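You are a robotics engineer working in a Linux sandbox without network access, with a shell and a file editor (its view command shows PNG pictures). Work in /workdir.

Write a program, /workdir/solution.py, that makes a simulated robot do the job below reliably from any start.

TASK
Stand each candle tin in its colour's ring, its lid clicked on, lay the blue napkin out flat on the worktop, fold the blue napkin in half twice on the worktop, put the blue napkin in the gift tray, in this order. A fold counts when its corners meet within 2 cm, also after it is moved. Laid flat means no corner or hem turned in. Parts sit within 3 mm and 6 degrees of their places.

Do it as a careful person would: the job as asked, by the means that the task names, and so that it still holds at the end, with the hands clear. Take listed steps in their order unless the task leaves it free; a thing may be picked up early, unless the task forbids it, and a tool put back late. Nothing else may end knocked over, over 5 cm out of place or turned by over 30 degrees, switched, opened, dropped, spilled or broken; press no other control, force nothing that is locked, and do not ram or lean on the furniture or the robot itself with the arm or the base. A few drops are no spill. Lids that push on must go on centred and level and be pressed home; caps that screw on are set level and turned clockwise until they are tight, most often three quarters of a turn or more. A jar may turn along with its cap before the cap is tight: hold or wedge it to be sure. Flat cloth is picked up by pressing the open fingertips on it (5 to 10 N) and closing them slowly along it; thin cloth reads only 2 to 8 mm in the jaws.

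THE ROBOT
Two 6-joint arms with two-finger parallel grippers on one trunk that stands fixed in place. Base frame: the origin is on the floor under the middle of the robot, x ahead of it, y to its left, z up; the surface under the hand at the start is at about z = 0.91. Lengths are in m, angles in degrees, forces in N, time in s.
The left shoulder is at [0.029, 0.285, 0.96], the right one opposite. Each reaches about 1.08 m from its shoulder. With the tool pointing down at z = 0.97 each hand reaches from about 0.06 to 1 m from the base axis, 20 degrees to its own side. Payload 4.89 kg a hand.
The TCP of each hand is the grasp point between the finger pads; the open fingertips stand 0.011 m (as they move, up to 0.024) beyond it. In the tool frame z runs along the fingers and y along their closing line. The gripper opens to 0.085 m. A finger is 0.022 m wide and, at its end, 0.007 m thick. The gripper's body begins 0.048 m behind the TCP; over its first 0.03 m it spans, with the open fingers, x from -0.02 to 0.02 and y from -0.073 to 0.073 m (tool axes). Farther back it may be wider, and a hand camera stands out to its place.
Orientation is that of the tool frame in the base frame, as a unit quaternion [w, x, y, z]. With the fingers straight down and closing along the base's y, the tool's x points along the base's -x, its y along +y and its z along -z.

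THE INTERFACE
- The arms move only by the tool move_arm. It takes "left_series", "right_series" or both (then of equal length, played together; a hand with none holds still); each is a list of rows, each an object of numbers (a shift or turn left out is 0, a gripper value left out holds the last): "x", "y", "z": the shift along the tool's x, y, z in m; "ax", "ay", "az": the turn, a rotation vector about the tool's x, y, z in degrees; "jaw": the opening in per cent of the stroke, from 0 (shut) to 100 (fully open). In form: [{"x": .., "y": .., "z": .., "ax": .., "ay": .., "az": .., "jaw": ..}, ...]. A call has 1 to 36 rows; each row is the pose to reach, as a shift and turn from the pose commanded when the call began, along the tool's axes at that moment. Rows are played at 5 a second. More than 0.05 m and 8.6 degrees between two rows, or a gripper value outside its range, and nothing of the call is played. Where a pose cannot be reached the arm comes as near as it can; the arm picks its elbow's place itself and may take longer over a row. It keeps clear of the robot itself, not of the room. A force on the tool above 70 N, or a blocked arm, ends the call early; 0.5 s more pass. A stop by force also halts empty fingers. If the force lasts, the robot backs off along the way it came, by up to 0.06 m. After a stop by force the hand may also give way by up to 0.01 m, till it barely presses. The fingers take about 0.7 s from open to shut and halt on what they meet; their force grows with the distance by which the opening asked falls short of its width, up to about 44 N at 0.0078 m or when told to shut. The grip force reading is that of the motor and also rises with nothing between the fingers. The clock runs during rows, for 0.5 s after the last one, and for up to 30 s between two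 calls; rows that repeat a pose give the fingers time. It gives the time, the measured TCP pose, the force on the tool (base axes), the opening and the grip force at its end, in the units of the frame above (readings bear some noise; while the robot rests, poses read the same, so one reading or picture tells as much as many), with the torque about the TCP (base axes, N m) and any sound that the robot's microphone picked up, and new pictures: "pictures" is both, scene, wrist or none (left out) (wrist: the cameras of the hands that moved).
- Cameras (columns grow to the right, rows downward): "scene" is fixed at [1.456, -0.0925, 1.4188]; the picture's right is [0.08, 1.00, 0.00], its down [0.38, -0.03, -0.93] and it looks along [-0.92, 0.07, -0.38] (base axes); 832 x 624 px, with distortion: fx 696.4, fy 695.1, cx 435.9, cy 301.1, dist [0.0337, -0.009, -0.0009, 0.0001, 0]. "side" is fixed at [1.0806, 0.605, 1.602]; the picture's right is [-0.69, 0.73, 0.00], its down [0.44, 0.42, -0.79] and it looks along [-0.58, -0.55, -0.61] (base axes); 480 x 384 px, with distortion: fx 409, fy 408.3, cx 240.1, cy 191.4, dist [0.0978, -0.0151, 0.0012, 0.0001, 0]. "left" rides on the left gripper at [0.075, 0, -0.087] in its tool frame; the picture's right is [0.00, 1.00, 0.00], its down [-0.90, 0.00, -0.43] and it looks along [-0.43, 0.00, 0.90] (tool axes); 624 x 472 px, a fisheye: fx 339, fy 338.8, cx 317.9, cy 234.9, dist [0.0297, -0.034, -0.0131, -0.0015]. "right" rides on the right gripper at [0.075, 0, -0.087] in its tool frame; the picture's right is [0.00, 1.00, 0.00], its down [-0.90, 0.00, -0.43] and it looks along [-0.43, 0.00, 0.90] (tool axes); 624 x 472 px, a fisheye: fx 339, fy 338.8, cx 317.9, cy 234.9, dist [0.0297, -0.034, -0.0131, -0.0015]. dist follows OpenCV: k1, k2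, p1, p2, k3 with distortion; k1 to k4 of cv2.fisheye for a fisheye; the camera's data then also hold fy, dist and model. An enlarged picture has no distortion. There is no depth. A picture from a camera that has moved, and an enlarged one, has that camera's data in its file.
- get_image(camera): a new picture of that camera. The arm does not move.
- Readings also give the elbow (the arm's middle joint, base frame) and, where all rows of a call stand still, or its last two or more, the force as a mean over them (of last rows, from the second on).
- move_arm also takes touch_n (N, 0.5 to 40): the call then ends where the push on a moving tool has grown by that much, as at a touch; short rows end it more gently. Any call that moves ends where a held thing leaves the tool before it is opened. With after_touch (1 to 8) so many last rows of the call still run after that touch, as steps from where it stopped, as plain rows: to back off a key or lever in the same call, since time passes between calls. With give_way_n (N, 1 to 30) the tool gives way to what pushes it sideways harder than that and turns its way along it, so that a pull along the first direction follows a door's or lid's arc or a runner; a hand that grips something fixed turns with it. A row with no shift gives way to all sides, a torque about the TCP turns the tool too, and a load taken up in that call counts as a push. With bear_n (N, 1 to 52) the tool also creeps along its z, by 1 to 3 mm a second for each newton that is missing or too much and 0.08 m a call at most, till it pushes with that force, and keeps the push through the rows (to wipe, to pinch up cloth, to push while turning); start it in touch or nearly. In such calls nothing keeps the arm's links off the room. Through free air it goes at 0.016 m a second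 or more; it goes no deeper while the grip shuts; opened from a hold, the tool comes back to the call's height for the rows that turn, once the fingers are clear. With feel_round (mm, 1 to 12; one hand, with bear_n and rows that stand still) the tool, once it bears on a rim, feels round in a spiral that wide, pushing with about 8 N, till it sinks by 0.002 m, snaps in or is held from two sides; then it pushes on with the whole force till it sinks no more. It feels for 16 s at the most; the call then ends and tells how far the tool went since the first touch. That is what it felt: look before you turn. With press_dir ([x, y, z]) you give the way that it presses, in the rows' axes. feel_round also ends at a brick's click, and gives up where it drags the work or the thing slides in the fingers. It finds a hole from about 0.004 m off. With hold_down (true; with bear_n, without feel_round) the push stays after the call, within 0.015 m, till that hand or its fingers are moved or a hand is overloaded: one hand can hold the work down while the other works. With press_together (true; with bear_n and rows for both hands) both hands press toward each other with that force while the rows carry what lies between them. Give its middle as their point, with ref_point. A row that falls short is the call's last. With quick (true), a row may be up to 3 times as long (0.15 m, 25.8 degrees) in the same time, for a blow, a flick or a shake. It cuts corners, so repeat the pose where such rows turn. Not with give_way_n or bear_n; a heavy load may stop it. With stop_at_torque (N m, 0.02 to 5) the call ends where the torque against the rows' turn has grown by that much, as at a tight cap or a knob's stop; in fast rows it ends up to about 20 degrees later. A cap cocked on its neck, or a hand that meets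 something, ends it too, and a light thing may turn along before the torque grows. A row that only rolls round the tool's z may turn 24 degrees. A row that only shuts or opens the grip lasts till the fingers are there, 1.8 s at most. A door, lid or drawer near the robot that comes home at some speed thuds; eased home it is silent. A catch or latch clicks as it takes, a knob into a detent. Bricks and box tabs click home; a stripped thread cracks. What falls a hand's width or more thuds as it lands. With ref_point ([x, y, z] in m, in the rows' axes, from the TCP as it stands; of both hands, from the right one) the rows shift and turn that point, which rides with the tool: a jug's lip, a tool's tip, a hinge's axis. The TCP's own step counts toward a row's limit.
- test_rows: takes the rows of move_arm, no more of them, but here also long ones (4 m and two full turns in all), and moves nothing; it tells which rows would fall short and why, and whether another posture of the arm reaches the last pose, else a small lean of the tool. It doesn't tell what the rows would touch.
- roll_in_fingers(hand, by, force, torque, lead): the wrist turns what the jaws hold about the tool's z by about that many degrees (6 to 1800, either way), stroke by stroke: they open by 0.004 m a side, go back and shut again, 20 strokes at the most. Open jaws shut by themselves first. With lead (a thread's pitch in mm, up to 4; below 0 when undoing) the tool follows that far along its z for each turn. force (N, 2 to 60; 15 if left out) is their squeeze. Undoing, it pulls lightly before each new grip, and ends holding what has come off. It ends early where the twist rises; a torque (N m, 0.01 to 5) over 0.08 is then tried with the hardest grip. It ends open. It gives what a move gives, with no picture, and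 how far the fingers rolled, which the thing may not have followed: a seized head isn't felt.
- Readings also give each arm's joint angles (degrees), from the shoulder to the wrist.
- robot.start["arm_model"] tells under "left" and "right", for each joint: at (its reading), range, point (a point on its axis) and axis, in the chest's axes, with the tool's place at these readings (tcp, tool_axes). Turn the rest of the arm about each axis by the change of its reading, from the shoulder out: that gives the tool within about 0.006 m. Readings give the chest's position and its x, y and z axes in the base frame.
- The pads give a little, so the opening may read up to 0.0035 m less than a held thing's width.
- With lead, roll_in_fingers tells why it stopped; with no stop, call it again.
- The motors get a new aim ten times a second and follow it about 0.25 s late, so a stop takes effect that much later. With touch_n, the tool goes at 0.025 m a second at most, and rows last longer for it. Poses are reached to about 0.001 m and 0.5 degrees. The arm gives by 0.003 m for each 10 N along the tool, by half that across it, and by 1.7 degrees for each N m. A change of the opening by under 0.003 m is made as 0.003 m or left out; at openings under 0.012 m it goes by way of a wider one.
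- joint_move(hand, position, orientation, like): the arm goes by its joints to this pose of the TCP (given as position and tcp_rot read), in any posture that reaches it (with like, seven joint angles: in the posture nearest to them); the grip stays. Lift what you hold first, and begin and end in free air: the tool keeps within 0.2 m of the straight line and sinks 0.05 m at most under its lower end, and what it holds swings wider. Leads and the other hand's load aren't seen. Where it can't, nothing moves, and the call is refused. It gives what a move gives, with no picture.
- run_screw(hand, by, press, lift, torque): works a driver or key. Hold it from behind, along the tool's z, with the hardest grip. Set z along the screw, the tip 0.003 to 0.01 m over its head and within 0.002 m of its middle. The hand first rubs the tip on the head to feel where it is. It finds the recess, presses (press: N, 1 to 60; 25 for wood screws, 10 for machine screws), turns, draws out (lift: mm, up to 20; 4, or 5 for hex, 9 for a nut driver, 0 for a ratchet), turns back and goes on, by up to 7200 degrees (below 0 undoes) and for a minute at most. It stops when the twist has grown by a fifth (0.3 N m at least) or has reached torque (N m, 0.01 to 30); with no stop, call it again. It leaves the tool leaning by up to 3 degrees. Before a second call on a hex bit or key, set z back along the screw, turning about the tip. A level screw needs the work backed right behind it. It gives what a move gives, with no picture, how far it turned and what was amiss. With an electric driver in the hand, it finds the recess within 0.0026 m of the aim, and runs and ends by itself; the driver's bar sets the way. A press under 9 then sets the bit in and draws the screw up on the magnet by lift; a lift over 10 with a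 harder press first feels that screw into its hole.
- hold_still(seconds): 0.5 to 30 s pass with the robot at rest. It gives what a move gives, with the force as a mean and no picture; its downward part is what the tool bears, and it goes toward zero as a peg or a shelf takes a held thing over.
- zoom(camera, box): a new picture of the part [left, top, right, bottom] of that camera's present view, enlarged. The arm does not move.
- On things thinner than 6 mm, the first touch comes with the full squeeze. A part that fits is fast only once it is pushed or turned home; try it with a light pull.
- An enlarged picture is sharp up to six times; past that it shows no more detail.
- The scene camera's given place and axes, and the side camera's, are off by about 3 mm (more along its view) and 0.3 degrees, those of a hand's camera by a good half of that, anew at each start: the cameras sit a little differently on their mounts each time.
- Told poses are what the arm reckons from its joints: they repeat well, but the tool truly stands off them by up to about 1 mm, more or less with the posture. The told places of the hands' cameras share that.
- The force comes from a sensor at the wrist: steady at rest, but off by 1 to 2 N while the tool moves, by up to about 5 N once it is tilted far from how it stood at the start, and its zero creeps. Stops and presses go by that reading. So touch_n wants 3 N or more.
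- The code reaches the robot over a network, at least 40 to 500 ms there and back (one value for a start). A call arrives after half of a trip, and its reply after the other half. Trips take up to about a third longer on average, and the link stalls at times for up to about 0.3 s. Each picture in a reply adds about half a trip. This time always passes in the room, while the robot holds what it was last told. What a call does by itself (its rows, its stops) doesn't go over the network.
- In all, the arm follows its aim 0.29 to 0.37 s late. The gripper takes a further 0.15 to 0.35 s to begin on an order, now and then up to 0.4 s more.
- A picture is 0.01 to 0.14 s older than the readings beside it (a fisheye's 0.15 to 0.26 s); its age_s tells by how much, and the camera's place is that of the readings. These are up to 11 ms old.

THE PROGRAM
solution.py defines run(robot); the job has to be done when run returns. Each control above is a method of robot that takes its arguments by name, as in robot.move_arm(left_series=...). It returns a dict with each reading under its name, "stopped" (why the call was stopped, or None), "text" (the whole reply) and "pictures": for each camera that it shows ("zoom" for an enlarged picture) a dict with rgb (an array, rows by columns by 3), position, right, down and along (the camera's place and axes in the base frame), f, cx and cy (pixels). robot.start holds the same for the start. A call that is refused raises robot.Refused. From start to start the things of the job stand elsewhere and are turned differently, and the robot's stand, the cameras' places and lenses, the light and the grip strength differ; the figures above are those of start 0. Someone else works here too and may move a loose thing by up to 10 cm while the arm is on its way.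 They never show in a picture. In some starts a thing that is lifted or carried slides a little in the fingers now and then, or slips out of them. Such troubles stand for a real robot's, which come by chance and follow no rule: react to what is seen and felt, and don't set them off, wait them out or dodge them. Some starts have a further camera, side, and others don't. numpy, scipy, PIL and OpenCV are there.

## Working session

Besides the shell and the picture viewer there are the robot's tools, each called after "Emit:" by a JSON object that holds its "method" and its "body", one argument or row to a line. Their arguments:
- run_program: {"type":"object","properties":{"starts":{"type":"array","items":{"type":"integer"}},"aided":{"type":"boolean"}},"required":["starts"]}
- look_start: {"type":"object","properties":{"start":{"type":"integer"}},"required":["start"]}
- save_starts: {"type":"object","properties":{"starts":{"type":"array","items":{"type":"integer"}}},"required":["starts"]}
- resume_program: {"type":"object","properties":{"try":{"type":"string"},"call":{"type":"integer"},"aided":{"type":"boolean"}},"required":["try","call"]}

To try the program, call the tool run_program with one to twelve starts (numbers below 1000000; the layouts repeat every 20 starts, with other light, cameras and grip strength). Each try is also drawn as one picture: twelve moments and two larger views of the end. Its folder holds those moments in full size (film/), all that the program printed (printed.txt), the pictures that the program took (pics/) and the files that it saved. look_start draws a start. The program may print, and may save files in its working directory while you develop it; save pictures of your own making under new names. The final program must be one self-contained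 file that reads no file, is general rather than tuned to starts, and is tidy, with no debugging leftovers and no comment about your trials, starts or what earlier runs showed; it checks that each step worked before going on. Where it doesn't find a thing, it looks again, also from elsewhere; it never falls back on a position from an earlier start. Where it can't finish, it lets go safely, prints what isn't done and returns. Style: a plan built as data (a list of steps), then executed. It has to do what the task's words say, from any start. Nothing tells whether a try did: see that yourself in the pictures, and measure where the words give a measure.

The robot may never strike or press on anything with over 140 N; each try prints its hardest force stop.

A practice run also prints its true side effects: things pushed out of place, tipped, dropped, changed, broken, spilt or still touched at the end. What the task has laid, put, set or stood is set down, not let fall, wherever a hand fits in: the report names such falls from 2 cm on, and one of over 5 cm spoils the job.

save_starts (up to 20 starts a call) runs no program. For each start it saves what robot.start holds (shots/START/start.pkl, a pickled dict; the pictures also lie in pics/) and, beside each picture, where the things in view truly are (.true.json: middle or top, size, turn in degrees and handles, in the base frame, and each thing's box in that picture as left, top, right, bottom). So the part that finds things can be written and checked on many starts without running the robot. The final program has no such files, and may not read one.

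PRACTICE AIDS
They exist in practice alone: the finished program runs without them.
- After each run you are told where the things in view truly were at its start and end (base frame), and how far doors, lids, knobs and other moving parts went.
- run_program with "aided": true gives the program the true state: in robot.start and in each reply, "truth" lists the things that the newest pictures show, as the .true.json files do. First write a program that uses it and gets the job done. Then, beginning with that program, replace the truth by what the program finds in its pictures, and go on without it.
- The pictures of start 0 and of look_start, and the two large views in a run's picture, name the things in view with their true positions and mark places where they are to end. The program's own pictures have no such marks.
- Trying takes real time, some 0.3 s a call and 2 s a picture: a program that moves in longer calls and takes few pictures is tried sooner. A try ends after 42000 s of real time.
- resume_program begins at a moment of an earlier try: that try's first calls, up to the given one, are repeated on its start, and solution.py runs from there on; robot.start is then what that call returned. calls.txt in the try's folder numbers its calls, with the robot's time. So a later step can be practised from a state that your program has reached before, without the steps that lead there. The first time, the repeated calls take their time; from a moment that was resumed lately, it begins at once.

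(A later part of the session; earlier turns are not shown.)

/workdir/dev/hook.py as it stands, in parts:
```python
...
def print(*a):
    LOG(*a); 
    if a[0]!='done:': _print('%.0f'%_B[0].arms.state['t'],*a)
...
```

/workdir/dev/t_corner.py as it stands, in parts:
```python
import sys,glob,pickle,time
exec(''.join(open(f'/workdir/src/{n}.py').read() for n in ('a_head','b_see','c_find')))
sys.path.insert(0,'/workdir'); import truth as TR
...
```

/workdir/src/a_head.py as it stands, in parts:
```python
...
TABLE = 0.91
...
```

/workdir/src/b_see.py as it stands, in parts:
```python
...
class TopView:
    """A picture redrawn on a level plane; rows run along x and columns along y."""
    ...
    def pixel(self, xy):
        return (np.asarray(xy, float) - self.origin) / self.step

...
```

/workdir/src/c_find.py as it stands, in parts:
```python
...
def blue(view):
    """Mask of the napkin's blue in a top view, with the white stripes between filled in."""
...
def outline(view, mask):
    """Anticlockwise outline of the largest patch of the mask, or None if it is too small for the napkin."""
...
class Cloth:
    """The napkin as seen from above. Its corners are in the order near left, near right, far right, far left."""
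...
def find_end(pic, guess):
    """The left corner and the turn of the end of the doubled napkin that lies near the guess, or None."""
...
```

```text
truly, at the end (base frame, m): candle tin middle [0.755, 0.523, 0.932], turned 83.0 degrees; candle tin middle [0.754, 0.45, 0.932], turned 97.0 degrees; candle tin middle [0.661, 0.523, 0.932], turned 63.0 degrees; candle tin middle [0.66, 0.451, 0.932], turned -121.0 degrees; tin lid middle [0.661, 0.523, 0.945], turned -142.0 degrees; tin lid middle [0.66, 0.451, 0.945], turned -1.0 degrees; tin lid middle [0.755, 0.523, 0.945], turned -59.0 degrees; tin lid middle [0.755, 0.451, 0.946], turned -52.0 degrees; blue napkin middle [0.704, 0.309, 0.918], its own corners [[0.635, 0.233, 0.916], [0.636, 0.239, 0.925], [0.638, 0.243, 0.923], [0.638, 0.237, 0.921]], 27% lying open; worktop top [0.95, 0.07, 0.91], turned -90.0 degrees; gift tray top [0.706, 0.314, 0.914], turned -90.0 degrees; gift tray middle [0.706, 0.39, 0.922], turned -90.0 degrees; whelk shell middle [0.861, 0.322, 0.923], turned 64.0 degrees; cockle shell middle [0.86, 0.372, 0.921], turned -74.0 degrees; scallop shell middle [0.876, 0.266, 0.919], turned -134.0 degrees; scallop shell middle [0.868, 0.438, 0.92], turned -86.0 degrees
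truly, parts that move: top linen drawer unit drawer slides from 0 (shut) to 475 (open) mm: -0 at the start, -0 to -0 on the way, -0 at the end; kitchen scale tare button slides from 0 (shut) to 2 (open) mm: -0 at the start, -0 to -0 on the way, -0 at the end; second linen drawer unit drawer slides from 0 (shut) to 475 (open) mm: 0 at the start, 0 to 0 on the way, 0 at the end; right glassware cupboard door turns from 0 (shut) to 94 (open) degrees: 0 at the start, 0 to 0 on the way, 0 at the end
done: the gift tray found
done: the right camera calibrated
done: the teal tin stood in its ring
done: the orange tin stood in its ring
done: the purple tin stood in its ring
done: the pink tin stood in its ring
done: the lid clicked onto the teal tin
done: the lid clicked onto the orange tin
done: the lid clicked onto the purple tin
done: the lid clicked onto the pink tin
done: the napkin laid out flat
done: the napkin folded once
done: the napkin folded twice
done: the napkin put in the tray

start 1007: the program ran to its end; ended at 671 s after 280 calls; force stops 0; side effects: none; picture: runs/028_start1007/film.png
truly, at the start (base frame, m): candle tin middle [0.502, -0.166, 0.927], turned 44.0 degrees; candle tin middle [0.541, -0.283, 0.927], turned 179.0 degrees; candle tin middle [0.683, -0.153, 0.927], turned -151.0 degrees; candle tin middle [0.665, -0.25, 0.927], turned -171.0 degrees; tin lid middle [0.535, -0.359, 0.916], turned -86.0 degrees; tin lid middle [0.51, -0.497, 0.916], turned -85.0 degrees; tin lid middle [0.68, -0.368, 0.916], turned -55.0 degrees; tin lid middle [0.588, -0.487, 0.916], turned -79.0 degrees; blue napkin middle [0.624, 0.022, 0.924], its own corners [[0.65, 0.06, 0.911], [0.703, -0.018, 0.911], [0.595, -0.08, 0.911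], [0.525, 0.096, 0.911]], 33% lying open; worktop top [0.85, 0.12, 0.91], turned -90.0 degrees; gift tray top [0.605, 0.364, 0.914], turned -90.0 degrees; gift tray middle [0.605, 0.44, 0.922], turned -90.0 degrees; scallop shell middle [0.776, 0.316, 0.919], turned -134.0 degrees; whelk shell middle [0.761, 0.372, 0.923], turned 64.0 degrees; cockle shell middle [0.76, 0.422, 0.921], turned -74.0 degrees; whelk shell middle [0.835, 0.325, 0.926], turned 69.0 degrees
truly, at the end (base frame, m): candle tin middle [0.654, 0.573, 0.932], turned 41.0 degrees; candle tin middle [0.654, 0.501, 0.932], turned -125.0 degrees; candle tin middle [0.559, 0.572, 0.932], turned -150.0 degrees; candle tin middle [0.559, 0.5, 0.932], turned -166.0 degrees; tin lid middle [0.654, 0.573, 0.945], turned -83.0 degrees; tin lid middle [0.654, 0.501, 0.945], turned -79.0 degrees; tin lid middle [0.559, 0.572, 0.945], turned -56.0 degrees; tin lid middle [0.559, 0.5, 0.945], turned -79.0 degrees; blue napkin middle [0.602, 0.359, 0.918], its own corners [[0.53, 0.287, 0.916], [0.536, 0.29, 0.922], [0.531, 0.293, 0.92], [0.532, 0.29, 0.917]], 26% lying open; worktop top [0.85, 0.12, 0.91], turned -90.0 degrees; gift tray top [0.606, 0.364, 0.914], turned -90.0 degrees; gift tray middle [0.606, 0.44, 0.922], turned -90.0 degrees; whelk shell middle [0.761, 0.372, 0.923], turned 64.0 degrees; cockle shell middle [0.76, 0.422, 0.921], turned -74.0 degrees; scallop shell middle [0.776, 0.316, 0.919], turned -134.0 degrees; scallop shell middle [0.768, 0.488, 0.92], turned -86.0 degrees
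truly, parts that move: kitchen scale tare button slides from 0 (shut) to 2 (open) mm: -0 at the start, -0 to -0 on the way, -0 at the end; top linen drawer unit drawer slides from 0 (shut) to 475 (open) mm: -0 at the start, -0 to -0 on the way, -0 at the end; second linen drawer unit drawer slides from 0 (shut) to 475 (open) mm: 0 at the start, 0 to 0 on the way, 0 at the end; right glassware cupboard door turns from 0 (shut) to 94 (open) degrees: 0 at the start, 0 to 0 on the way, 0 at the end
done: the gift tray found
done: the right camera calibrated
done: the teal tin stood in its ring
done: the orange tin stood in its ring
trouble with "the purple tin stood in its ring": stopped in row 7 (right hand): the held thing left the tool
done: the purple tin stood in its ring
done: the pink tin stood in its ring
done: the lid clicked onto the teal tin
done: the lid clicked onto the orange tin
done: the lid clicked onto the purple tin
done: the lid clicked onto the pink tin
done: the napkin laid out flat
done: the napkin folded once
done: the napkin folded twice
done: the napkin put in the tray

start 1010: the program ran to its end; ended at 569 s after 264 calls; force stops 0; side effects: none; picture: runs/028_start1010/film.png
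truly, at the start (base frame, m): candle tin middle [0.49, -0.288, 0.927], turned -105.0 degrees; candle tin middle [0.498, -0.188, 0.927], turned -84.0 degrees; candle tin middle [0.568, -0.209, 0.927], turned 94.0 degrees; candle tin middle [0.591, -0.331, 0.927], turned 177.0 degrees; tin lid middle [0.607, -0.117, 0.916], turned -175.0 degrees; tin lid middle [0.456, -0.504, 0.916], turned -32.0 degrees; tin lid middle [0.514, -0.37, 0.916], turned -20.0 degrees; tin lid middle [0.603, -0.488, 0.916], turned 137.0 degrees; blue napkin middle [0.56, 0.049, 0.928], its own corners [[0.581, 0.083, 0.911], [0.63, -0.01, 0.911], [0.54, -0.048, 0.911], [0.447, 0.133, 0.911]], 31% lying open; worktop top [0.8, 0.12, 0.91], turned -90.0 degrees; gift tray top [0.555, 0.364, 0.914], turned -90.0 degrees; scallop shell middle [0.726, 0.316, 0.919], turned -134.0 degrees; whelk shell middle [0.711, 0.372, 0.923], turned 64.0 degrees; whelk shell middle [0.785, 0.325, 0.926], turned 69.0 degrees; gift tray middle [0.555, 0.44, 0.922], turned -90.0 degrees; cockle shell middle [0.71, 0.422, 0.921], turned -74.0 degrees
truly, at the end (base frame, m): candle tin middle [0.603, 0.572, 0.932], turned -105.0 degrees; candle tin middle [0.603, 0.5, 0.932], turned -84.0 degrees; candle tin middle [0.51, 0.573, 0.932], turned 169.0 degrees; candle tin middle [0.509, 0.502, 0.932], turned 176.0 degrees; tin lid middle [0.603, 0.572, 0.945], turned -175.0 degrees; tin lid middle [0.604, 0.501, 0.946], turned -33.0 degrees; tin lid middle [0.51, 0.573, 0.945], turned -20.0 degrees; tin lid middle [0.509, 0.502, 0.945], turned 138.0 degrees; blue napkin middle [0.551, 0.359, 0.918], its own corners [[0.478, 0.287, 0.916], [0.483, 0.294, 0.926], [0.48, 0.294, 0.921], [0.48, 0.289, 0.917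]], 26% lying open; worktop top [0.8, 0.12, 0.91], turned -90.0 degrees; gift tray top [0.556, 0.364, 0.914], turned -90.0 degrees; gift tray middle [0.556, 0.44, 0.922], turned -90.0 degrees; whelk shell middle [0.711, 0.372, 0.923], turned 64.0 degrees; cockle shell middle [0.71, 0.422, 0.921], turned -74.0 degrees; scallop shell middle [0.726, 0.316, 0.919], turned -134.0 degrees; scallop shell middle [0.718, 0.488, 0.92], turned -86.0 degrees
truly, parts that move: kitchen scale tare button slides from 0 (shut) to 2 (open) mm: -0 at the start, -0 to -0 on the way, -0 at the end; top linen drawer unit drawer slides from 0 (shut) to 475 (open) mm: -0 at the start, -0 to -0 on the way, -0 at the end; second linen drawer unit drawer slides from 0 (shut) to 475 (open) mm: 0 at the start, 0 to 0 on the way, 0 at the end; right glassware cupboard door turns from 0 (shut) to 94 (open) degrees: 0 at the start, 0 to 0 on the way, 0 at the end
done: the gift tray found
done: the right camera calibrated
done: the teal tin stood in its ring
trouble with "the orange tin stood in its ring": stopped in row 5 (left hand): the held thing left the tool
done: the orange tin stood in its ring
done: the purple tin stood in its ring
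done: the pink tin stood in its ring
done: the lid clicked onto the teal tin
done: the lid clicked onto the orange tin
done: the lid clicked onto the purple tin
done: the lid clicked onto the pink tin
done: the napkin laid out flat
done: the napkin folded once
done: the napkin folded twice
done: the napkin put in the tray

start 1012: the program ran to its end; ended at 654 s after 288 calls; force stops 0; side effects: none; picture: runs/028_start1012/film.png
truly, at the start (base frame, m): candle tin middle [0.573, -0.284, 0.927], turned -104.0 degrees; candle tin middle [0.565, -0.378, 0.927], turned 134.0 degrees; candle tin middle [0.541, -0.488, 0.927], turned -23.0 degrees; candle tin middle [0.653, -0.337, 0.927], turned 3.0 degrees; tin lid middle [0.621, -0.485, 0.916], turned -97.0 degrees; tin lid middle [0.59, -0.574, 0.916], turned -89.0 degrees; tin lid middle [0.725, -0.436, 0.916], turned -168.0 degrees; tin lid middle [0.687, -0.585, 0.916], turned -119.0 degrees; blue napkin middle [0.707, -0.094, 0.929], its own corners [[0.732, -0.063, 0.911], [0.777, -0.111, 0.911], [0.655, -0.191, 0.911], [0.609, -0.011, 0.911]], 29% lying open; worktop top [0.9, 0.02, 0.91], turned -90.0 degrees; gift tray top [0.655, 0.264, 0.914], turned -90.0 degrees
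truly, at the end (base frame, m): candle tin middle [0.702, 0.474, 0.932], turned -104.0 degrees; candle tin middle [0.703, 0.401, 0.932], turned 134.0 degrees; candle tin middle [0.608, 0.472, 0.932], turned -23.0 degrees; candle tin middle [0.608, 0.401, 0.932], turned 2.0 degrees; tin lid middle [0.608, 0.472, 0.945], turned -97.0 degrees; tin lid middle [0.608, 0.401, 0.946], turned -90.0 degrees; tin lid middle [0.702, 0.474, 0.945], turned -167.0 degrees; tin lid middle [0.703, 0.401, 0.945], turned -120.0 degrees; blue napkin middle [0.654, 0.26, 0.918], its own corners [[0.584, 0.186, 0.916], [0.59, 0.189, 0.92], [0.586, 0.192, 0.919], [0.586, 0.186, 0.917]], 26% lying open; worktop top [0.9, 0.02, 0.91], turned -90.0 degrees; gift tray top [0.655, 0.264, 0.914], turned -90.0 degrees; gift tray middle [0.655, 0.34, 0.922], turned -90.0 degrees; whelk shell middle [0.811, 0.272, 0.923], turned 64.0 degrees; cockle shell middle [0.81, 0.322, 0.921], turned -74.0 degrees; scallop shell middle [0.826, 0.216, 0.919], turned -134.0 degrees; scallop shell middle [0.818, 0.388, 0.92], turned -86.0 degrees
truly, parts that move: kitchen scale tare button slides from 0 (shut) to 2 (open) mm: -0 at the start, -0 to -0 on the way, -0 at the end; top linen drawer unit drawer slides from 0 (shut) to 475 (open) mm: -0 at the start, -0 to -0 on the way, -0 at the end
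done: the gift tray found
done: the right camera calibrated
done: the teal tin stood in its ring
done: the orange tin stood in its ring
done: the purple tin stood in its ring
done: the pink tin stood in its ring
done: the lid clicked onto the teal tin
done: the lid clicked onto the orange tin
done: the lid clicked onto the purple tin
done: the lid clicked onto the pink tin
done: the napkin laid out flat
done: the napkin folded once
done: the napkin folded twice
done: the napkin put in the tray

start 1013: the program ran to its end; ended at 609 s after 292 calls; force stops 0; side effects: none; picture: runs/028_start1013/film.png
truly, at the start (base frame, m): candle tin middle [0.532, -0.223, 0.927], turned -34.0 degrees; candle tin middle [0.53, -0.393, 0.927], turned -121.0 degrees; candle tin middle [0.678, -0.313, 0.927], turned -17.0 degrees; candle tin middle [0.616, -0.407, 0.927], turned 96.0 degrees; tin lid middle [0.532, -0.476, 0.916], turned -83.0 degrees; tin lid middle [0.545, -0.552, 0.916], turned -89.0 degrees; tin lid middle [0.66, -0.495, 0.916], turned -85.0 degrees; tin lid middle [0.661, -0.585, 0.916], turned -75.0 degrees; blue napkin middle [0.601, -0.052, 0.928], its own corners [[0.647, -0.01, 0.911], [0.673, -0.11, 0.911], [0.554, -0.129, 0.911], [0.525, 0.077, 0.911]], 32% lying open; worktop top [0.85, 0.02, 0.91], turned -90.0 degrees; gift tray top [0.605, 0.264, 0.914], turned -90.0 degrees; tea towel middle [0.84, -0.425, 0.913], its own corners [[0.726, -0.592, 0.911], [0.731, -0.59, 0.913], [0.73, -0.583, 0.914], [0.73, -0.579, 0.916]], 27% lying open; top linen drawer unit drawer middle [0.692, -0.355, 0.776], slid to -0.0 (shut 0.0, open 0.475)
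truly, at the end (base frame, m): candle tin middle [0.653, 0.472, 0.932], turned -34.0 degrees; candle tin middle [0.653, 0.401, 0.932], turned -74.0 degrees; candle tin middle [0.559, 0.474, 0.932], turned -14.0 degrees; candle tin middle [0.56, 0.401, 0.932], turned 97.0 degrees; tin lid middle [0.653, 0.472, 0.945], turned -44.0 degrees; tin lid middle [0.56, 0.401, 0.945], turned -89.0 degrees; tin lid middle [0.559, 0.474, 0.945], turned -118.0 degrees; tin lid middle [0.653, 0.401, 0.945], turned -75.0 degrees; blue napkin middle [0.601, 0.26, 0.917], its own corners [[0.533, 0.184, 0.916], [0.533, 0.192, 0.923], [0.53, 0.192, 0.918], [0.533, 0.189, 0.917]], 27% lying open; worktop top [0.85, 0.02, 0.91], turned -90.0 degrees; gift tray top [0.606, 0.264, 0.914], turned -90.0 degrees; gift tray middle [0.606, 0.34, 0.922], turned -90.0 degrees; whelk shell middle [0.76, 0.272, 0.923], turned 64.0 degrees; cockle shell middle [0.76, 0.322, 0.921], turned -74.0 degrees; scallop shell middle [0.776, 0.216, 0.919], turned -134.0 degrees; scallop shell middle [0.768, 0.388, 0.92], turned -86.0 degrees
truly, parts that move: top linen drawer unit drawer slides from 0 (shut) to 475 (open) mm: -0 at the start, -0 to -0 on the way, -0 at the end; kitchen scale tare button slides from 0 (shut) to 2 (open) mm: -0 at the start, -0 to -0 on the way, -0 at the end; second linen drawer unit drawer slides from 0 (shut) to 475 (open) mm: 0 at the start, 0 to 0 on the way, 0 at the end; right glassware cupboard door turns from 0 (shut) to 94 (open) degrees: 0 at the start, 0 to 0 on the way, 0 at the end
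done: the gift tray found
done: the right camera calibrated
done: the teal tin stood in its ring
done: the orange tin stood in its ring
done: the purple tin stood in its ring
trouble with "the pink tin stood in its ring": stopped in row 9 (left hand): the held thing left the tool
done: the pink tin stood in its ring
done: the lid clicked onto the teal tin
done: the lid clicked onto the orange tin
done: the lid clicked onto the purple tin
done: the lid clicked onto the pink tin
done: the napkin laid out flat
done: the napkin folded once
done: the napkin folded twice
done: the napkin put in the tray

start 1015: the program ran to its end; ended at 712 s after 334 calls; force stops 0; side effects: none; picture: runs/028_start1015/film.png
truly, at the start (base frame, m): candle tin middle [0.56, -0.251, 0.927], turned -133.0 degrees; candle tin middle [0.634, -0.405, 0.927], turned -99.0 degrees; candle tin middle [0.74, -0.277, 0.927], turned -9.0 degrees; candle tin middle [0.73, -0.366, 0.927], turned 71.0 degrees; tin lid middle [0.607, -0.485, 0.916], turned -90.0 degrees; tin lid middle [0.585, -0.586, 0.916], turned -148.0 degrees; tin lid middle [0.683, -0.482, 0.916], turned -98.0 degrees; tin lid middle [0.641, -0.246, 0.916], turned 177.0 degrees; blue napkin middle [0.684, -0.038, 0.928], its own corners [[0.714, -0.006, 0.911], [0.756, -0.084, 0.911], [0.629, -0.104, 0.91], [0.597, 0.058, 0.911]], 30% lying open; worktop top [0.9, 0.02, 0.91], turned -90.0 degrees; gift tray top [0.655, 0.264, 0.914], turned -90.0 degrees; gift tray middle [0.655, 0.34, 0.922], turned -90.0 degrees; whelk shell middle [0.811, 0.272, 0.923], turned 64.0 degrees; scallop shell middle [0.826, 0.216, 0.919], turned -134.0 degrees; cockle shell middle [0.81, 0.322, 0.921], turned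 -74.0 degrees; whelk shell middle [0.885, 0.225, 0.926], turned 69.0 degrees
truly, at the end (base frame, m): candle tin middle [0.703, 0.473, 0.932], turned -142.0 degrees; candle tin middle [0.703, 0.402, 0.932], turned -128.0 degrees; candle tin middle [0.609, 0.473, 0.932], turned -10.0 degrees; candle tin middle [0.609, 0.401, 0.932], turned 71.0 degrees; tin lid middle [0.609, 0.401, 0.945], turned -91.0 degrees; tin lid middle [0.703, 0.402, 0.945], turned -148.0 degrees; tin lid middle [0.609, 0.473, 0.945], turned -98.0 degrees; tin lid middle [0.703, 0.473, 0.945], turned 178.0 degrees; blue napkin middle [0.653, 0.26, 0.918], its own corners [[0.584, 0.187, 0.916], [0.583, 0.194, 0.925], [0.58, 0.196, 0.92], [0.586, 0.191, 0.917]], 27% lying open; worktop top [0.9, 0.02, 0.91], turned -90.0 degrees; gift tray top [0.655, 0.264, 0.914], turned -90.0 degrees; gift tray middle [0.656, 0.34, 0.922], turned -90.0 degrees; whelk shell middle [0.811, 0.272, 0.923], turned 64.0 degrees; cockle shell middle [0.81, 0.322, 0.921], turned -74.0 degrees; scallop shell middle [0.826, 0.216, 0.919], turned -134.0 degrees; scallop shell middle [0.818, 0.388, 0.92], turned -86.0 degrees
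truly, parts that move: kitchen scale tare button slides from 0 (shut) to 2 (open) mm: -0 at the start, -0 to -0 on the way, -0 at the end; top linen drawer unit drawer slides from 0 (shut) to 475 (open) mm: -0 at the start, -0 to -0 on the way, -0 at the end
done: the gift tray found
done: the right camera calibrated
trouble with "the teal tin stood in its ring": the fingers did not close on it
done: the teal tin stood in its ring
done: the orange tin stood in its ring
done: the purple tin stood in its ring
done: the pink tin stood in its ring
done: the lid clicked onto the teal tin
done: the lid clicked onto the orange tin
done: the lid clicked onto the purple tin
done: the lid clicked onto the pink tin
trouble with "the napkin laid out flat": it does not lie flat yet
done: the napkin laid out flat
done: the napkin folded once
done: the napkin folded twice
done: the napkin put in the tray

start 1016: the program ran to its end; ended at 606 s after 252 calls; force stops 0; side effects: none; picture: runs/028_start1016/film.png
truly, at the start (base frame, m): candle tin middle [0.512, -0.118, 0.927], turned -114.0 degrees; candle tin middle [0.539, -0.227, 0.927], turned -40.0 degrees; candle tin middle [0.691, -0.073, 0.927], turned -83.0 degrees; candle tin middle [0.596, -0.106, 0.927], turned -37.0 degrees; tin lid middle [0.519, -0.334, 0.916], turned 34.0 degrees; tin lid middle [0.502, -0.449, 0.916], turned -20.0 degrees; tin lid middle [0.655, -0.234, 0.916], turned 178.0 degrees; tin lid middle [0.634, -0.341, 0.916], turned -40.0 degrees; blue napkin middle [0.621, 0.135, 0.927], its own corners [[0.676, 0.171, 0.911], [0.67, 0.097, 0.911], [0.554, 0.078, 0.91], [0.576, 0.273, 0.911]], 30% lying open; worktop top [0.85, 0.17, 0.91], turned -90.0 degrees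; gift tray top [0.605, 0.414, 0.914], turned -90.0 degrees; gift tray middle [0.605, 0.49, 0.922], turned -90.0 degrees; tea towel middle [0.84, -0.275, 0.913], its own corners [[0.726, -0.442, 0.911], [0.731, -0.44, 0.913], [0.73, -0.433, 0.914], [0.73, -0.429, 0.916]], 27% lying open; scallop shell middle [0.776, 0.366, 0.919], turned -134.0 degrees; whelk shell middle [0.76, 0.422, 0.923], turned 64.0 degrees; top linen drawer unit drawer middle [0.692, -0.205, 0.776], slid to -0.0 (shut 0.0, open 0.475)
truly, at the end (base frame, m): candle tin middle [0.652, 0.623, 0.932], turned -104.0 degrees; candle tin middle [0.653, 0.552, 0.932], turned -40.0 degrees; candle tin middle [0.558, 0.624, 0.932], turned -82.0 degrees; candle tin middle [0.559, 0.551, 0.932], turned -37.0 degrees; tin lid middle [0.558, 0.624, 0.945], turned 34.0 degrees; tin lid middle [0.653, 0.552, 0.945], turned -20.0 degrees; tin lid middle [0.652, 0.623, 0.945], turned 179.0 degrees; tin lid middle [0.559, 0.551, 0.945], turned -41.0 degrees; blue napkin middle [0.602, 0.409, 0.918], its own corners [[0.534, 0.336, 0.916], [0.532, 0.34, 0.919], [0.527, 0.343, 0.919], [0.535, 0.338, 0.917]], 27% lying open; worktop top [0.85, 0.17, 0.91], turned -90.0 degrees; gift tray top [0.605, 0.414, 0.914], turned -90.0 degrees; gift tray middle [0.605, 0.49, 0.922], turned -90.0 degrees; whelk shell middle [0.76, 0.422, 0.923], turned 64.0 degrees; cockle shell middle [0.76, 0.472, 0.921], turned -74.0 degrees; scallop shell middle [0.776, 0.366, 0.919], turned -134.0 degrees; scallop shell middle [0.768, 0.538, 0.92], turned -86.0 degrees
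truly, parts that move: top linen drawer unit drawer slides from 0 (shut) to 475 (open) mm: -0 at the start, -0 to -0 on the way, -0 at the end; kitchen scale tare button slides from 0 (shut) to 2 (open) mm: -0 at the start, -0 to -0 on the way, -0 at the end
done: the gift tray found
done: the right camera calibrated
done: the teal tin stood in its ring
done: the orange tin stood in its ring
done: the purple tin stood in its ring
done: the pink tin stood in its ring
done: the lid clicked onto the teal tin
done: the lid clicked onto the orange tin
done: the lid clicked onto the purple tin
done: the lid clicked onto the pink tin
done: the napkin laid out flat
done: the napkin folded once
done: the napkin folded twice
done: the napkin put in the tray

start 1017: the program ran to its end; ended at 576 s after 261 calls; force stops 0; side effects: none; picture: runs/028_start1017/film.png
truly, at the start (base frame, m): candle tin middle [0.469, -0.283, 0.927], turned -70.0 degrees; candle tin middle [0.547, -0.292, 0.927], turned 92.0 degrees; candle tin middle [0.637, -0.415, 0.927], turned 79.0 degrees; candle tin middle [0.614, -0.178, 0.927], turned 101.0 degrees; tin lid middle [0.5, -0.185, 0.916], turned 158.0 degrees; tin lid middle [0.583, -0.553, 0.916], turned -19.0 degrees; tin lid middle [0.543, -0.41, 0.916], turned -25.0 degrees; tin lid middle [0.637, -0.318, 0.916], turned -86.0 degrees; blue napkin middle [0.576, 0.012, 0.927], its own corners [[0.615, 0.032, 0.911], [0.647, -0.049, 0.911], [0.52, -0.062, 0.911], [0.527, 0.127, 0.911]], 32% lying open; worktop top [0.8, 0.07, 0.91], turned -90.0 degrees; gift tray top [0.555, 0.314, 0.914], turned -90.0 degrees; gift tray middle [0.555, 0.39, 0.922], turned -90.0 degrees; scallop shell middle [0.726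, 0.266, 0.919], turned -134.0 degrees; whelk shell middle [0.711, 0.322, 0.923], turned 64.0 degrees
truly, at the end (base frame, m): candle tin middle [0.603, 0.523, 0.932], turned -20.0 degrees; candle tin middle [0.604, 0.451, 0.932], turned 92.0 degrees; candle tin middle [0.51, 0.523, 0.932], turned 78.0 degrees; candle tin middle [0.509, 0.451, 0.932], turned 101.0 degrees; tin lid middle [0.603, 0.523, 0.945], turned 158.0 degrees; tin lid middle [0.604, 0.451, 0.945], turned -19.0 degrees; tin lid middle [0.509, 0.451, 0.945], turned -25.0 degrees; tin lid middle [0.51, 0.523, 0.946], turned -86.0 degrees; blue napkin middle [0.553, 0.31, 0.918], its own corners [[0.484, 0.24, 0.916], [0.48, 0.241, 0.92], [0.475, 0.245, 0.919], [0.489, 0.239, 0.917]], 25% lying open; worktop top [0.8, 0.07, 0.91], turned -90.0 degrees; gift tray top [0.556, 0.314, 0.914], turned -90.0 degrees; gift tray middle [0.556, 0.39, 0.922], turned -90.0 degrees; whelk shell middle [0.711, 0.322, 0.923], turned 64.0 degrees; cockle shell middle [0.71, 0.372, 0.921], turned -74.0 degrees; scallop shell middle [0.726, 0.266, 0.919], turned -134.0 degrees; scallop shell middle [0.718, 0.438, 0.92], turned -86.0 degrees
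truly, parts that move: kitchen scale tare button slides from 0 (shut) to 2 (open) mm: -0 at the start, -0 to -0 on the way, -0 at the end; top linen drawer unit drawer slides from 0 (shut) to 475 (open) mm: -0 at the start, -0 to -0 on the way, -0 at the end; second linen drawer unit drawer slides from 0 (shut) to 475 (open) mm: 0 at the start, 0 to 0 on the way, 0 at the end; right glassware cupboard door turns from 0 (shut) to 94 (open) degrees: 0 at the start, 0 to 0 on the way, 0 at the end
done: the gift tray found
done: the right camera calibrated
done: the teal tin stood in its ring
done: the orange tin stood in its ring
done: the purple tin stood in its ring
done: the pink tin stood in its ring
done: the lid clicked onto the teal tin
done: the lid clicked onto the orange tin
done: the lid clicked onto the purple tin
done: the lid clicked onto the pink tin
done: the napkin laid out flat
done: the napkin folded once
done: the napkin folded twice
done: the napkin put in the tray

start 1018: the program ran to its end; ended at 618 s after 279 calls; force stops 0; side effects: none; picture: runs/028_start1018/film.png
truly, at the start (base frame, m): candle tin middle [0.478, -0.135, 0.927], turned 152.0 degrees; candle tin middle [0.493, -0.224, 0.927], turned -65.0 degrees; candle tin middle [0.59, -0.089, 0.927], turned 176.0 degrees; candle tin middle [0.637, -0.246, 0.927], turned -158.0 degrees; tin lid middle [0.475, -0.359, 0.916], turned 3.0 degrees; tin lid middle [0.497, -0.45, 0.916], turned -20.0 degrees; tin lid middle [0.579, -0.353, 0.916], turned -89.0 degrees; tin lid middle [0.618, -0.438, 0.916], turned 161.0 degrees; blue napkin middle [0.61, 0.111, 0.928], its own corners [[0.612, 0.161, 0.92], [0.683, 0.104, 0.911], [0.598, -0.003, 0.911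], [0.475, 0.168, 0.911]], 32% lying open; worktop top [0.8, 0.17, 0.91], turned -90.0 degrees; gift tray top [0.555, 0.414, 0.914], turned -90.0 degrees; whelk shell middle [0.71, 0.422, 0.923], turned 64.0 degrees; scallop shell middle [0.726, 0.366, 0.919], turned -134.0 degrees; gift tray middle [0.555, 0.49, 0.922], turned -90.0 degrees; cockle shell middle [0.71, 0.472, 0.921], turned -74.0 degrees; whelk shell middle [0.785, 0.375, 0.926], turned 69.0 degrees
truly, at the end (base frame, m): candle tin middle [0.603, 0.624, 0.932], turned 149.0 degrees; candle tin middle [0.603, 0.551, 0.932], turned -62.0 degrees; candle tin middle [0.509, 0.623, 0.932], turned 172.0 degrees; candle tin middle [0.508, 0.551, 0.932], turned -157.0 degrees; tin lid middle [0.509, 0.623, 0.945], turned 12.0 degrees; tin lid middle [0.603, 0.551, 0.945], turned -20.0 degrees; tin lid middle [0.603, 0.624, 0.945], turned -88.0 degrees; tin lid middle [0.508, 0.551, 0.945], turned 161.0 degrees; blue napkin middle [0.546, 0.411, 0.918], its own corners [[0.467, 0.34, 0.918], [0.487, 0.343, 0.923], [0.477, 0.348, 0.923], [0.471, 0.338, 0.918]], 26% lying open; worktop top [0.8, 0.17, 0.91], turned -90.0 degrees; gift tray top [0.555, 0.414, 0.914], turned -90.0 degrees; gift tray middle [0.555, 0.49, 0.922], turned -90.0 degrees; whelk shell middle [0.71, 0.422, 0.923], turned 64.0 degrees; cockle shell middle [0.71, 0.472, 0.921], turned -74.0 degrees; scallop shell middle [0.726, 0.366, 0.919], turned -134.0 degrees; scallop shell middle [0.718, 0.538, 0.92], turned -86.0 degrees
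truly, parts that move: kitchen scale tare button slides from 0 (shut) to 2 (open) mm: -0 at the start, -0 to -0 on the way, -0 at the end; top linen drawer unit drawer slides from 0 (shut) to 475 (open) mm: -0 at the start, -0 to -0 on the way, -0 at the end; second linen drawer unit drawer slides from 0 (shut) to 475 (open) mm: 0 at the start, 0 to 0 on the way, 0 at the end
done: the gift tray found
done: the right camera calibrated
trouble with "the teal tin stood in its ring": the fingers did not close on it
done: the teal tin stood in its ring
done: the orange tin stood in its ring
done: the purple tin stood in its ring
done: the pink tin stood in its ring
done: the lid clicked onto the teal tin
done: the lid clicked onto the orange tin
done: the lid clicked onto the purple tin
done: the lid clicked onto the pink tin
done: the napkin laid out flat
done: the napkin folded once
done: the napkin folded twice
done: the napkin put in the tray
```

```bash
cd /workdir; cp solution.py dev/final_028.py.txt; cat > dev/corners.py <<'E'
import sys,ast,numpy as np
for l in sys.stdin:
    s,c=l.split(' ',1); C=np.array(ast.literal_eval(c))*1000; D=np.linalg.norm(C[:,None]-C[None],axis=-1)
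    print(s,'max %.0f'%D.max(),' '.join('%d%d:%.0f'%(a,b,D[a,b]) for a in range(4) for b in range(a+1,4)))
E
python3 dev/corners.py <<'E'
1000 [[0.525, 0.287, 0.916], [0.536, 0.292, 0.923], [0.53, 0.297, 0.921], [0.53, 0.286, 0.917]]
1001 [[0.572, 0.29, 0.916], [0.582, 0.292, 0.923], [0.576, 0.294, 0.918], [0.578, 0.29, 0.917]]
1004 [[0.632, 0.288, 0.916], [0.635, 0.297, 0.918], [0.643, 0.292, 0.919], [0.635, 0.291, 0.917]]
1006 [[0.635, 0.233, 0.916], [0.636, 0.239, 0.925], [0.638, 0.243, 0.923], [0.638, 0.237, 0.921]]
1007 [[0.53, 0.287, 0.916], [0.536, 0.29, 0.922], [0.531, 0.293, 0.92], [0.532, 0.29, 0.917]]
1010 [[0.478, 0.287, 0.916], [0.483, 0.294, 0.926], [0.48, 0.294, 0.921], [0.48, 0.289, 0.917]]
1012 [[0.584, 0.186, 0.916], [0.59, 0.189, 0.92], [0.586, 0.192, 0.919], [0.586, 0.186, 0.917]]
1013 [[0.533, 0.184, 0.916], [0.533, 0.192, 0.923], [0.53, 0.192, 0.918], [0.533, 0.189, 0.917]]
1015 [[0.584, 0.187, 0.916], [0.583, 0.194, 0.925], [0.58, 0.196, 0.92], [0.586, 0.191, 0.917]]
1016 [[0.534, 0.336, 0.916], [0.532, 0.34, 0.919], [0.527, 0.343, 0.919], [0.535, 0.338, 0.917]]
1017 [[0.484, 0.24, 0.916], [0.48, 0.241, 0.92], [0.475, 0.245, 0.919], [0.489, 0.239, 0.917]]
1018 [[0.467, 0.34, 0.918], [0.487, 0.343, 0.923], [0.477, 0.348, 0.923], [0.471, 0.338, 0.918]]
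E
ls runs/028_start1018 runs/028_start1018/pics | tail -22
python3 - <<'E'
import cv2,numpy as np,glob
ims=[]
for s,k in ((1018,-6),(1018,-4),(1018,-3),(1018,-1),(1004,-1),(1017,-1)):
    fs=sorted(f for f in glob.glob(f'/workdir/runs/028_start{s}/pics/*') if f.endswith(('png','jpg')))
    im=cv2.imread(fs[k]); cv2.putText(im,f'{s} '+fs[k].split('/')[-1],(90,40),0,.7,(0,255,255),2); ims.append(cv2.resize(im[:360,80:560],(480,360)))
cv2.imwrite('/workdir/v/t.jpg',np.vstack([np.hstack(ims[:3]),np.hstack(ims[3:])]))
E
```

```text
1000 max 14 01:14 02:12 03:5 12:8 13:10 23:12
1001 max 12 01:12 02:6 03:6 12:8 13:7 23:5
1004 max 12 01:10 02:12 03:4 12:9 13:6 23:8
1006 max 13 01:11 02:13 03:7 12:5 13:5 23:6
1007 max 9 01:9 02:7 03:4 12:6 13:6 23:4
1010 max 13 01:13 02:9 03:3 12:6 13:11 23:6
1012 max 8 01:8 02:7 03:2 12:5 13:6 23:6
1013 max 11 01:11 02:9 03:5 12:6 13:7 23:4
1015 max 11 01:11 02:11 03:5 12:6 13:9 23:8
1016 max 10 01:5 02:10 03:2 12:6 13:4 23:10
1017 max 15 01:6 02:11 03:5 12:6 13:10 23:15
1018 max 21 01:21 02:14 03:4 12:11 13:17 23:13
231_zoom.json
231_zoom.png
239_zoom.json
239_zoom.png
245_left.json
245_left.png
260_left.json
260_left.png
268_left.json
268_left.png
284_left.json
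284_left.png
292_left.json
292_left.png
302_left.json
302_left.png
309_left.json
309_left.png
311_left.json
311_left.png
324_left.json
324_left.png
```

View /workdir/v/t.jpg

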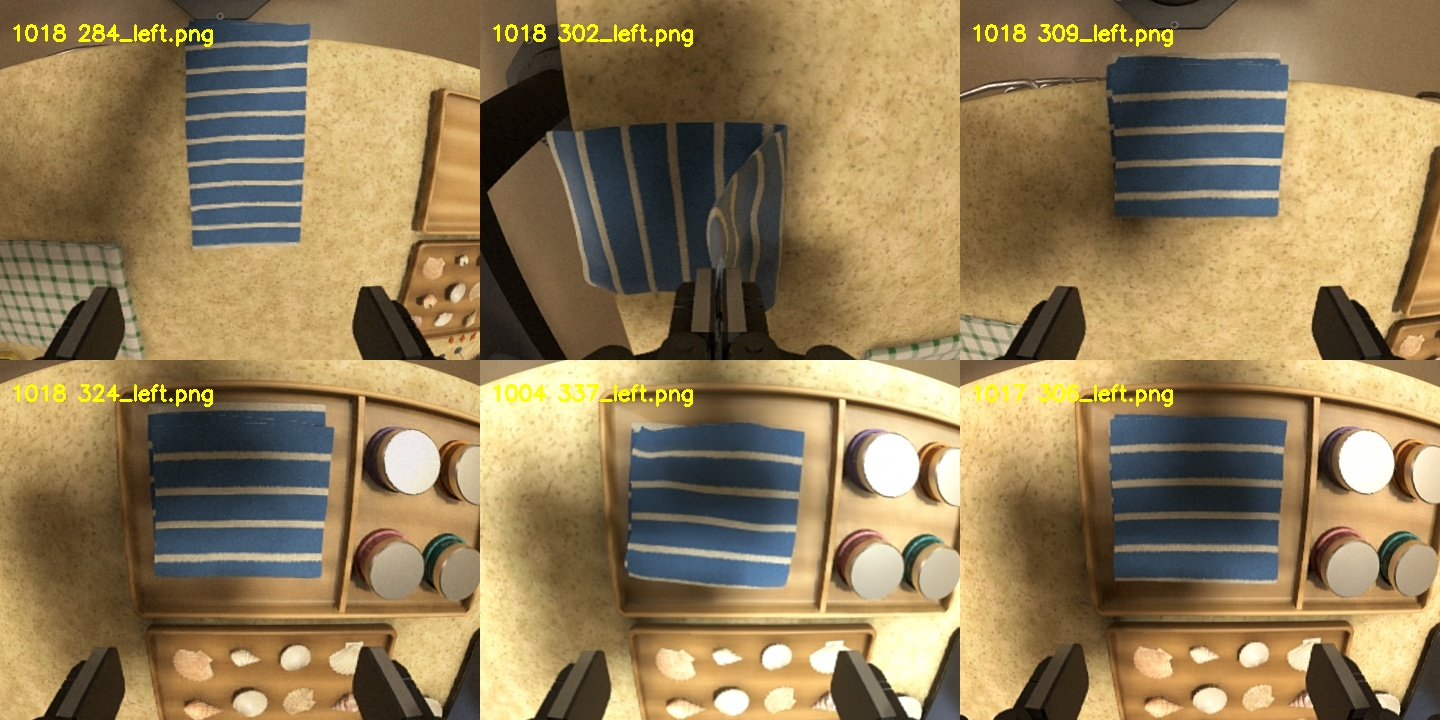

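```bash
cd /workdir; cat runs/028_start1018/pics/302_left.json | head -c 900; echo; cat > dev/t_fold2.py <<'E'
import sys,glob,re,numpy as np,ast
for run in sys.argv[1:]:
  for f in sorted(glob.glob(f'runs/{run}_start*/log.txt')):
    L=open(f).read().split('\n'); out=''; ne=None; F1=None
    for i,l in enumerate(L):
        if 'near end' in l: ne=l.split('near end')[1]
        if ' base ' in l:
            out+=' ne'+re.sub(r'0\.0(\d\d)\d*',r'\1',ne)+' base'+re.sub(r'0\.0(\d\d)\d*',r'\1',l.split('base')[1])
            o=np.argsort(F1[:,0]); top,bot=o[:2],o[2:]; out+=' true1 %s'%((F1[top,0]-EDGE).round().astype(int))
        if 'CLOTH' in l and i+1<len(L) and 'TRUE' in L[i+1]:
            C=np.array(ast.literal_eval(re.search(r'TRUE (\[\[.*\]\])',L[i+1]).group(1)))
            if 'fold_once' in l: F1=C; m=re.search(r'edge ([\d.]+)',open(f).read().split('cal {')[-1]); EDGE=float(m.group(1))*1000 if m else 0
            elif out and ('fold_again' in l or 'put_in' in l): out+=' %s%s'%(l.split("'")[1][0],(C[top].mean(0)-C[bot].mean(0)).round().astype(int).tolist())
    if out: print(f.split('/')[1][9:],re.sub(r' +',' ',out)[:190])
E
python3 dev/t_fold2.py 021 027
```

```text
{"position": [0.507, 0.2102, 1.115], "right": [1.0, 0.0025, 0.0007], "down": [0.0016, -0.7932, 0.609], "along": [0.0021, -0.609, -0.7932], "f": 339.0, "cx": 317.9, "cy": 234.9, "fy": 338.8, "dist": [0.0297, -0.034, -0.0131, -0.0015], "model": "fisheye", "age_s": 0.196}
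201  ne [17 13] True base [-15 21] -5.0 1.5 true1 [-14 -11] f[-8, 2, 0] p[-5, 2, 3]
204  ne [18 19] True base [-14 -01] 1.6 -0.4 true1 [-17 -13] f[-12, 3, 5] p[-6, 4, 10]
206  ne [15 11] True base [-10 -15] 6.0 1.5 true1 [-17 -13] f[-3, 6, 6] p[1, 5, 3]
208  ne [17 17] True base [-13 -00] 2.4 -0.1 true1 [-18 -10] f[-9, 4, 3] p[-4, 4, 4]
210  ne [16 16] True base [-08 36] -8.2 -0.1 true1 [-16 -9] f[-6, 12, 7] f[-6, 12, 7] ne [18 17] False base [-17 09] -2.9 0.7 true1 [-18 4] f[-2, 10, -4] p[3, 11, -4]
212  ne [17 19 ] True base [-16 08] -1.8 -0.7 true1 [-16 -13] f[-5, 6, 7] p[-2, 6, 3]
214  ne [15 13] True base [-11 01] 0.9 0.8 true1 [-14 -10] f[-4, 4, 9] p[-2, 3, 6]
216  ne [16 17] True base [-15 -03] 1.8 -0.4 true1 [-19 -9] f[3, 1, 8] p[3, 2, 8] p[3, 2, 8] p[6, 1, 5]
217  ne [16 18] True base [-15 -00] 1.6 -0.7 true1 [-19 -13] f[0, 3, 12] p[4, 3, 6]
218  ne [16 18] True base [-17 07] 0.5 -0.6 true1 [-16 -10] f[-6, 10, 2] p[-2, 10, 6]
280  ne [16 17] True base [-15 -12] 4.9 -0.4 true1 [-16 -12] f[0, 2, 6] p[4, 4, 7]
282  ne [19 15] True base [-16 19] -4.3 1.5 true1 [-14 -13] f[-2, 4, 8] p[0, 5, 8]
283  ne [18 17 ] True base [-14 -03] 1.9 0.5 true1 [-20 -12] f[-8, 1, 4] p[-2, 1, 5]
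285  ne [21 20] True base [-15 04] 0.6 0.1 true1 [-17 -12] f[0, 4, 6] p[2, 4, 4]
287  ne [17 15] True base [-16 11] -2.0 0.9 true1 [-15 -12] f[-16, -3, 6] p[-10, -2, 10]
289  ne [16 14] True base [-13 00] 0.1 0.8 true1 [-16 -12] f[0, 2, 4] p[4, 2, 4]
290  ne [18 15] True base [-17 19] -4.4 1.1 true1 [-15 -13] f[-14, 4, 2] f[-14, 4, 2] p[-12, 2, 2] p[-12, 4, 6]
291  ne [16 21 ] True base [-16 03 ] 0.3 -1.9 true1 [-17 -8] f[0, 4, 8] p[3, 6, 8]
293  ne [16 17 ] True base [-15 04] -0.2 -0.0 true1 [-16 -15] f[-3, 4, 3] p[0, 4, 4]
294  ne [16 15] True base [-16 02] -0.1 0.1 true1 [-15 -13] f[-4, 2, 8] p[-2, 2, 8]
299  ne [14 16] True base [-14 -05] 2.9 -0.8 true1 [-15 -8] f[-4, 5, 8] p[1, 6, 6]
```

```bash
cd /workdir; cat > dev/t_end.py <<'E'
import sys,glob,json,re,numpy as np,cv2
sys.path.insert(0,'/workdir')
import importlib.util
src=''.join(open(f'/workdir/src/{n}.py').read() for n in ('a_head','b_see','c_find')); exec(src)
TX={0:.605,1:.655,4:.705,6:.705,7:.605,10:.555,12:.655,13:.605,15:.655,16:.605,17:.555,18:.555}
def load(f):
    p=json.load(open(f)); p={k:np.array(v) if isinstance(v,list) else v for k,v in p.items()}; p['rgb']=cv2.imread(f[:-4]+'png')[:,:,::-1].copy(); return p
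T=[]
for d in sorted(glob.glob('runs/028_start*')):
    s=int(d.split('start')[1]); edge=TX[s%20]-.145
    P=[load(f) for f in sorted(glob.glob(d+'/pics/*left.json'))[-8:]]
    k=[i for i,p in enumerate(P) if abs(p['right'][0])>.9][-1]; p=P[k]
    y=p['position'][1]-.135
    c,t=find_end(p,np.array([edge,y]))
    v=TopView(p,(edge+.06,y),(.11,.11),TABLE+.002); 
    q=P[k-1]; w=TopView(q,(edge+.13,y),.3,TABLE+.002); m=blue(w)*(w.xy[...,0]>edge-.06); cl=Cloth(w,m,outline(w,m))
    print(s,'base',np.round((c-[edge,y])*1000),round(t,1),'doubled',np.round((cl.corners[:,0]-edge)*1000),np.round(cl.sides*1000))
    im=np.ascontiguousarray(v.rgb[::-1,::-1,::-1].astype(np.uint8)); r=int(len(im)-1-v.pixel(c)[0]); cv2.line(im,(0,r),(30,r),(0,0,255),1); cv2.putText(im,str(s),(3,14),0,.5,(0,0,0),1); T.append(cv2.resize(im,(300,300)))
cv2.imwrite('v/t.jpg',np.vstack([np.hstack(T[i:i+4]) for i in range(0,12,4)]))
E
python3 dev/t_end.py
```

```text
1000 base [-16.  53.] 3.8 doubled [-15. -16. 273. 270.] [141. 289. 140. 285.]
1001 base [-10.  63.] 1.1 doubled [-21. -14. 266. 267.] [141. 281. 141. 288.]
1004 base [-3. 63.] -0.7 doubled [-11. -10. 276. 275.] [143. 287. 141. 286.]
1006 base [-9. 70.] -0.1 doubled [-20. -14. 270. 266.] [138. 284. 139. 285.]
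1007 base [-7. 61.] 0.2 doubled [-18. -18. 267. 266.] [140. 284. 142. 284.]
1010 base [-8. 68.] -0.2 doubled [-17. -11. 275. 272.] [141. 286. 141. 289.]
1012 base [-7. 67.] -1.1 doubled [-13. -16. 270. 265.] [142. 286. 138. 278.]
1013 base [-10.  59.] 1.3 doubled [-21. -19. 269. 268.] [143. 288. 139. 289.]
1015 base [-9. 69.] -1.1 doubled [-16. -21. 272. 268.] [143. 293. 140. 284.]
1016 base [-7. 66.] -0.9 doubled [-18. -16. 267. 267.] [144. 283. 143. 285.]
1017 base [-4. 68.] -1.1 doubled [-13. -11. 272. 270.] [140. 283. 140. 283.]
1018 base [-12.  63.] 0.9 doubled [-13. -16. 280. 270.] [138. 296. 142. 283.]
```

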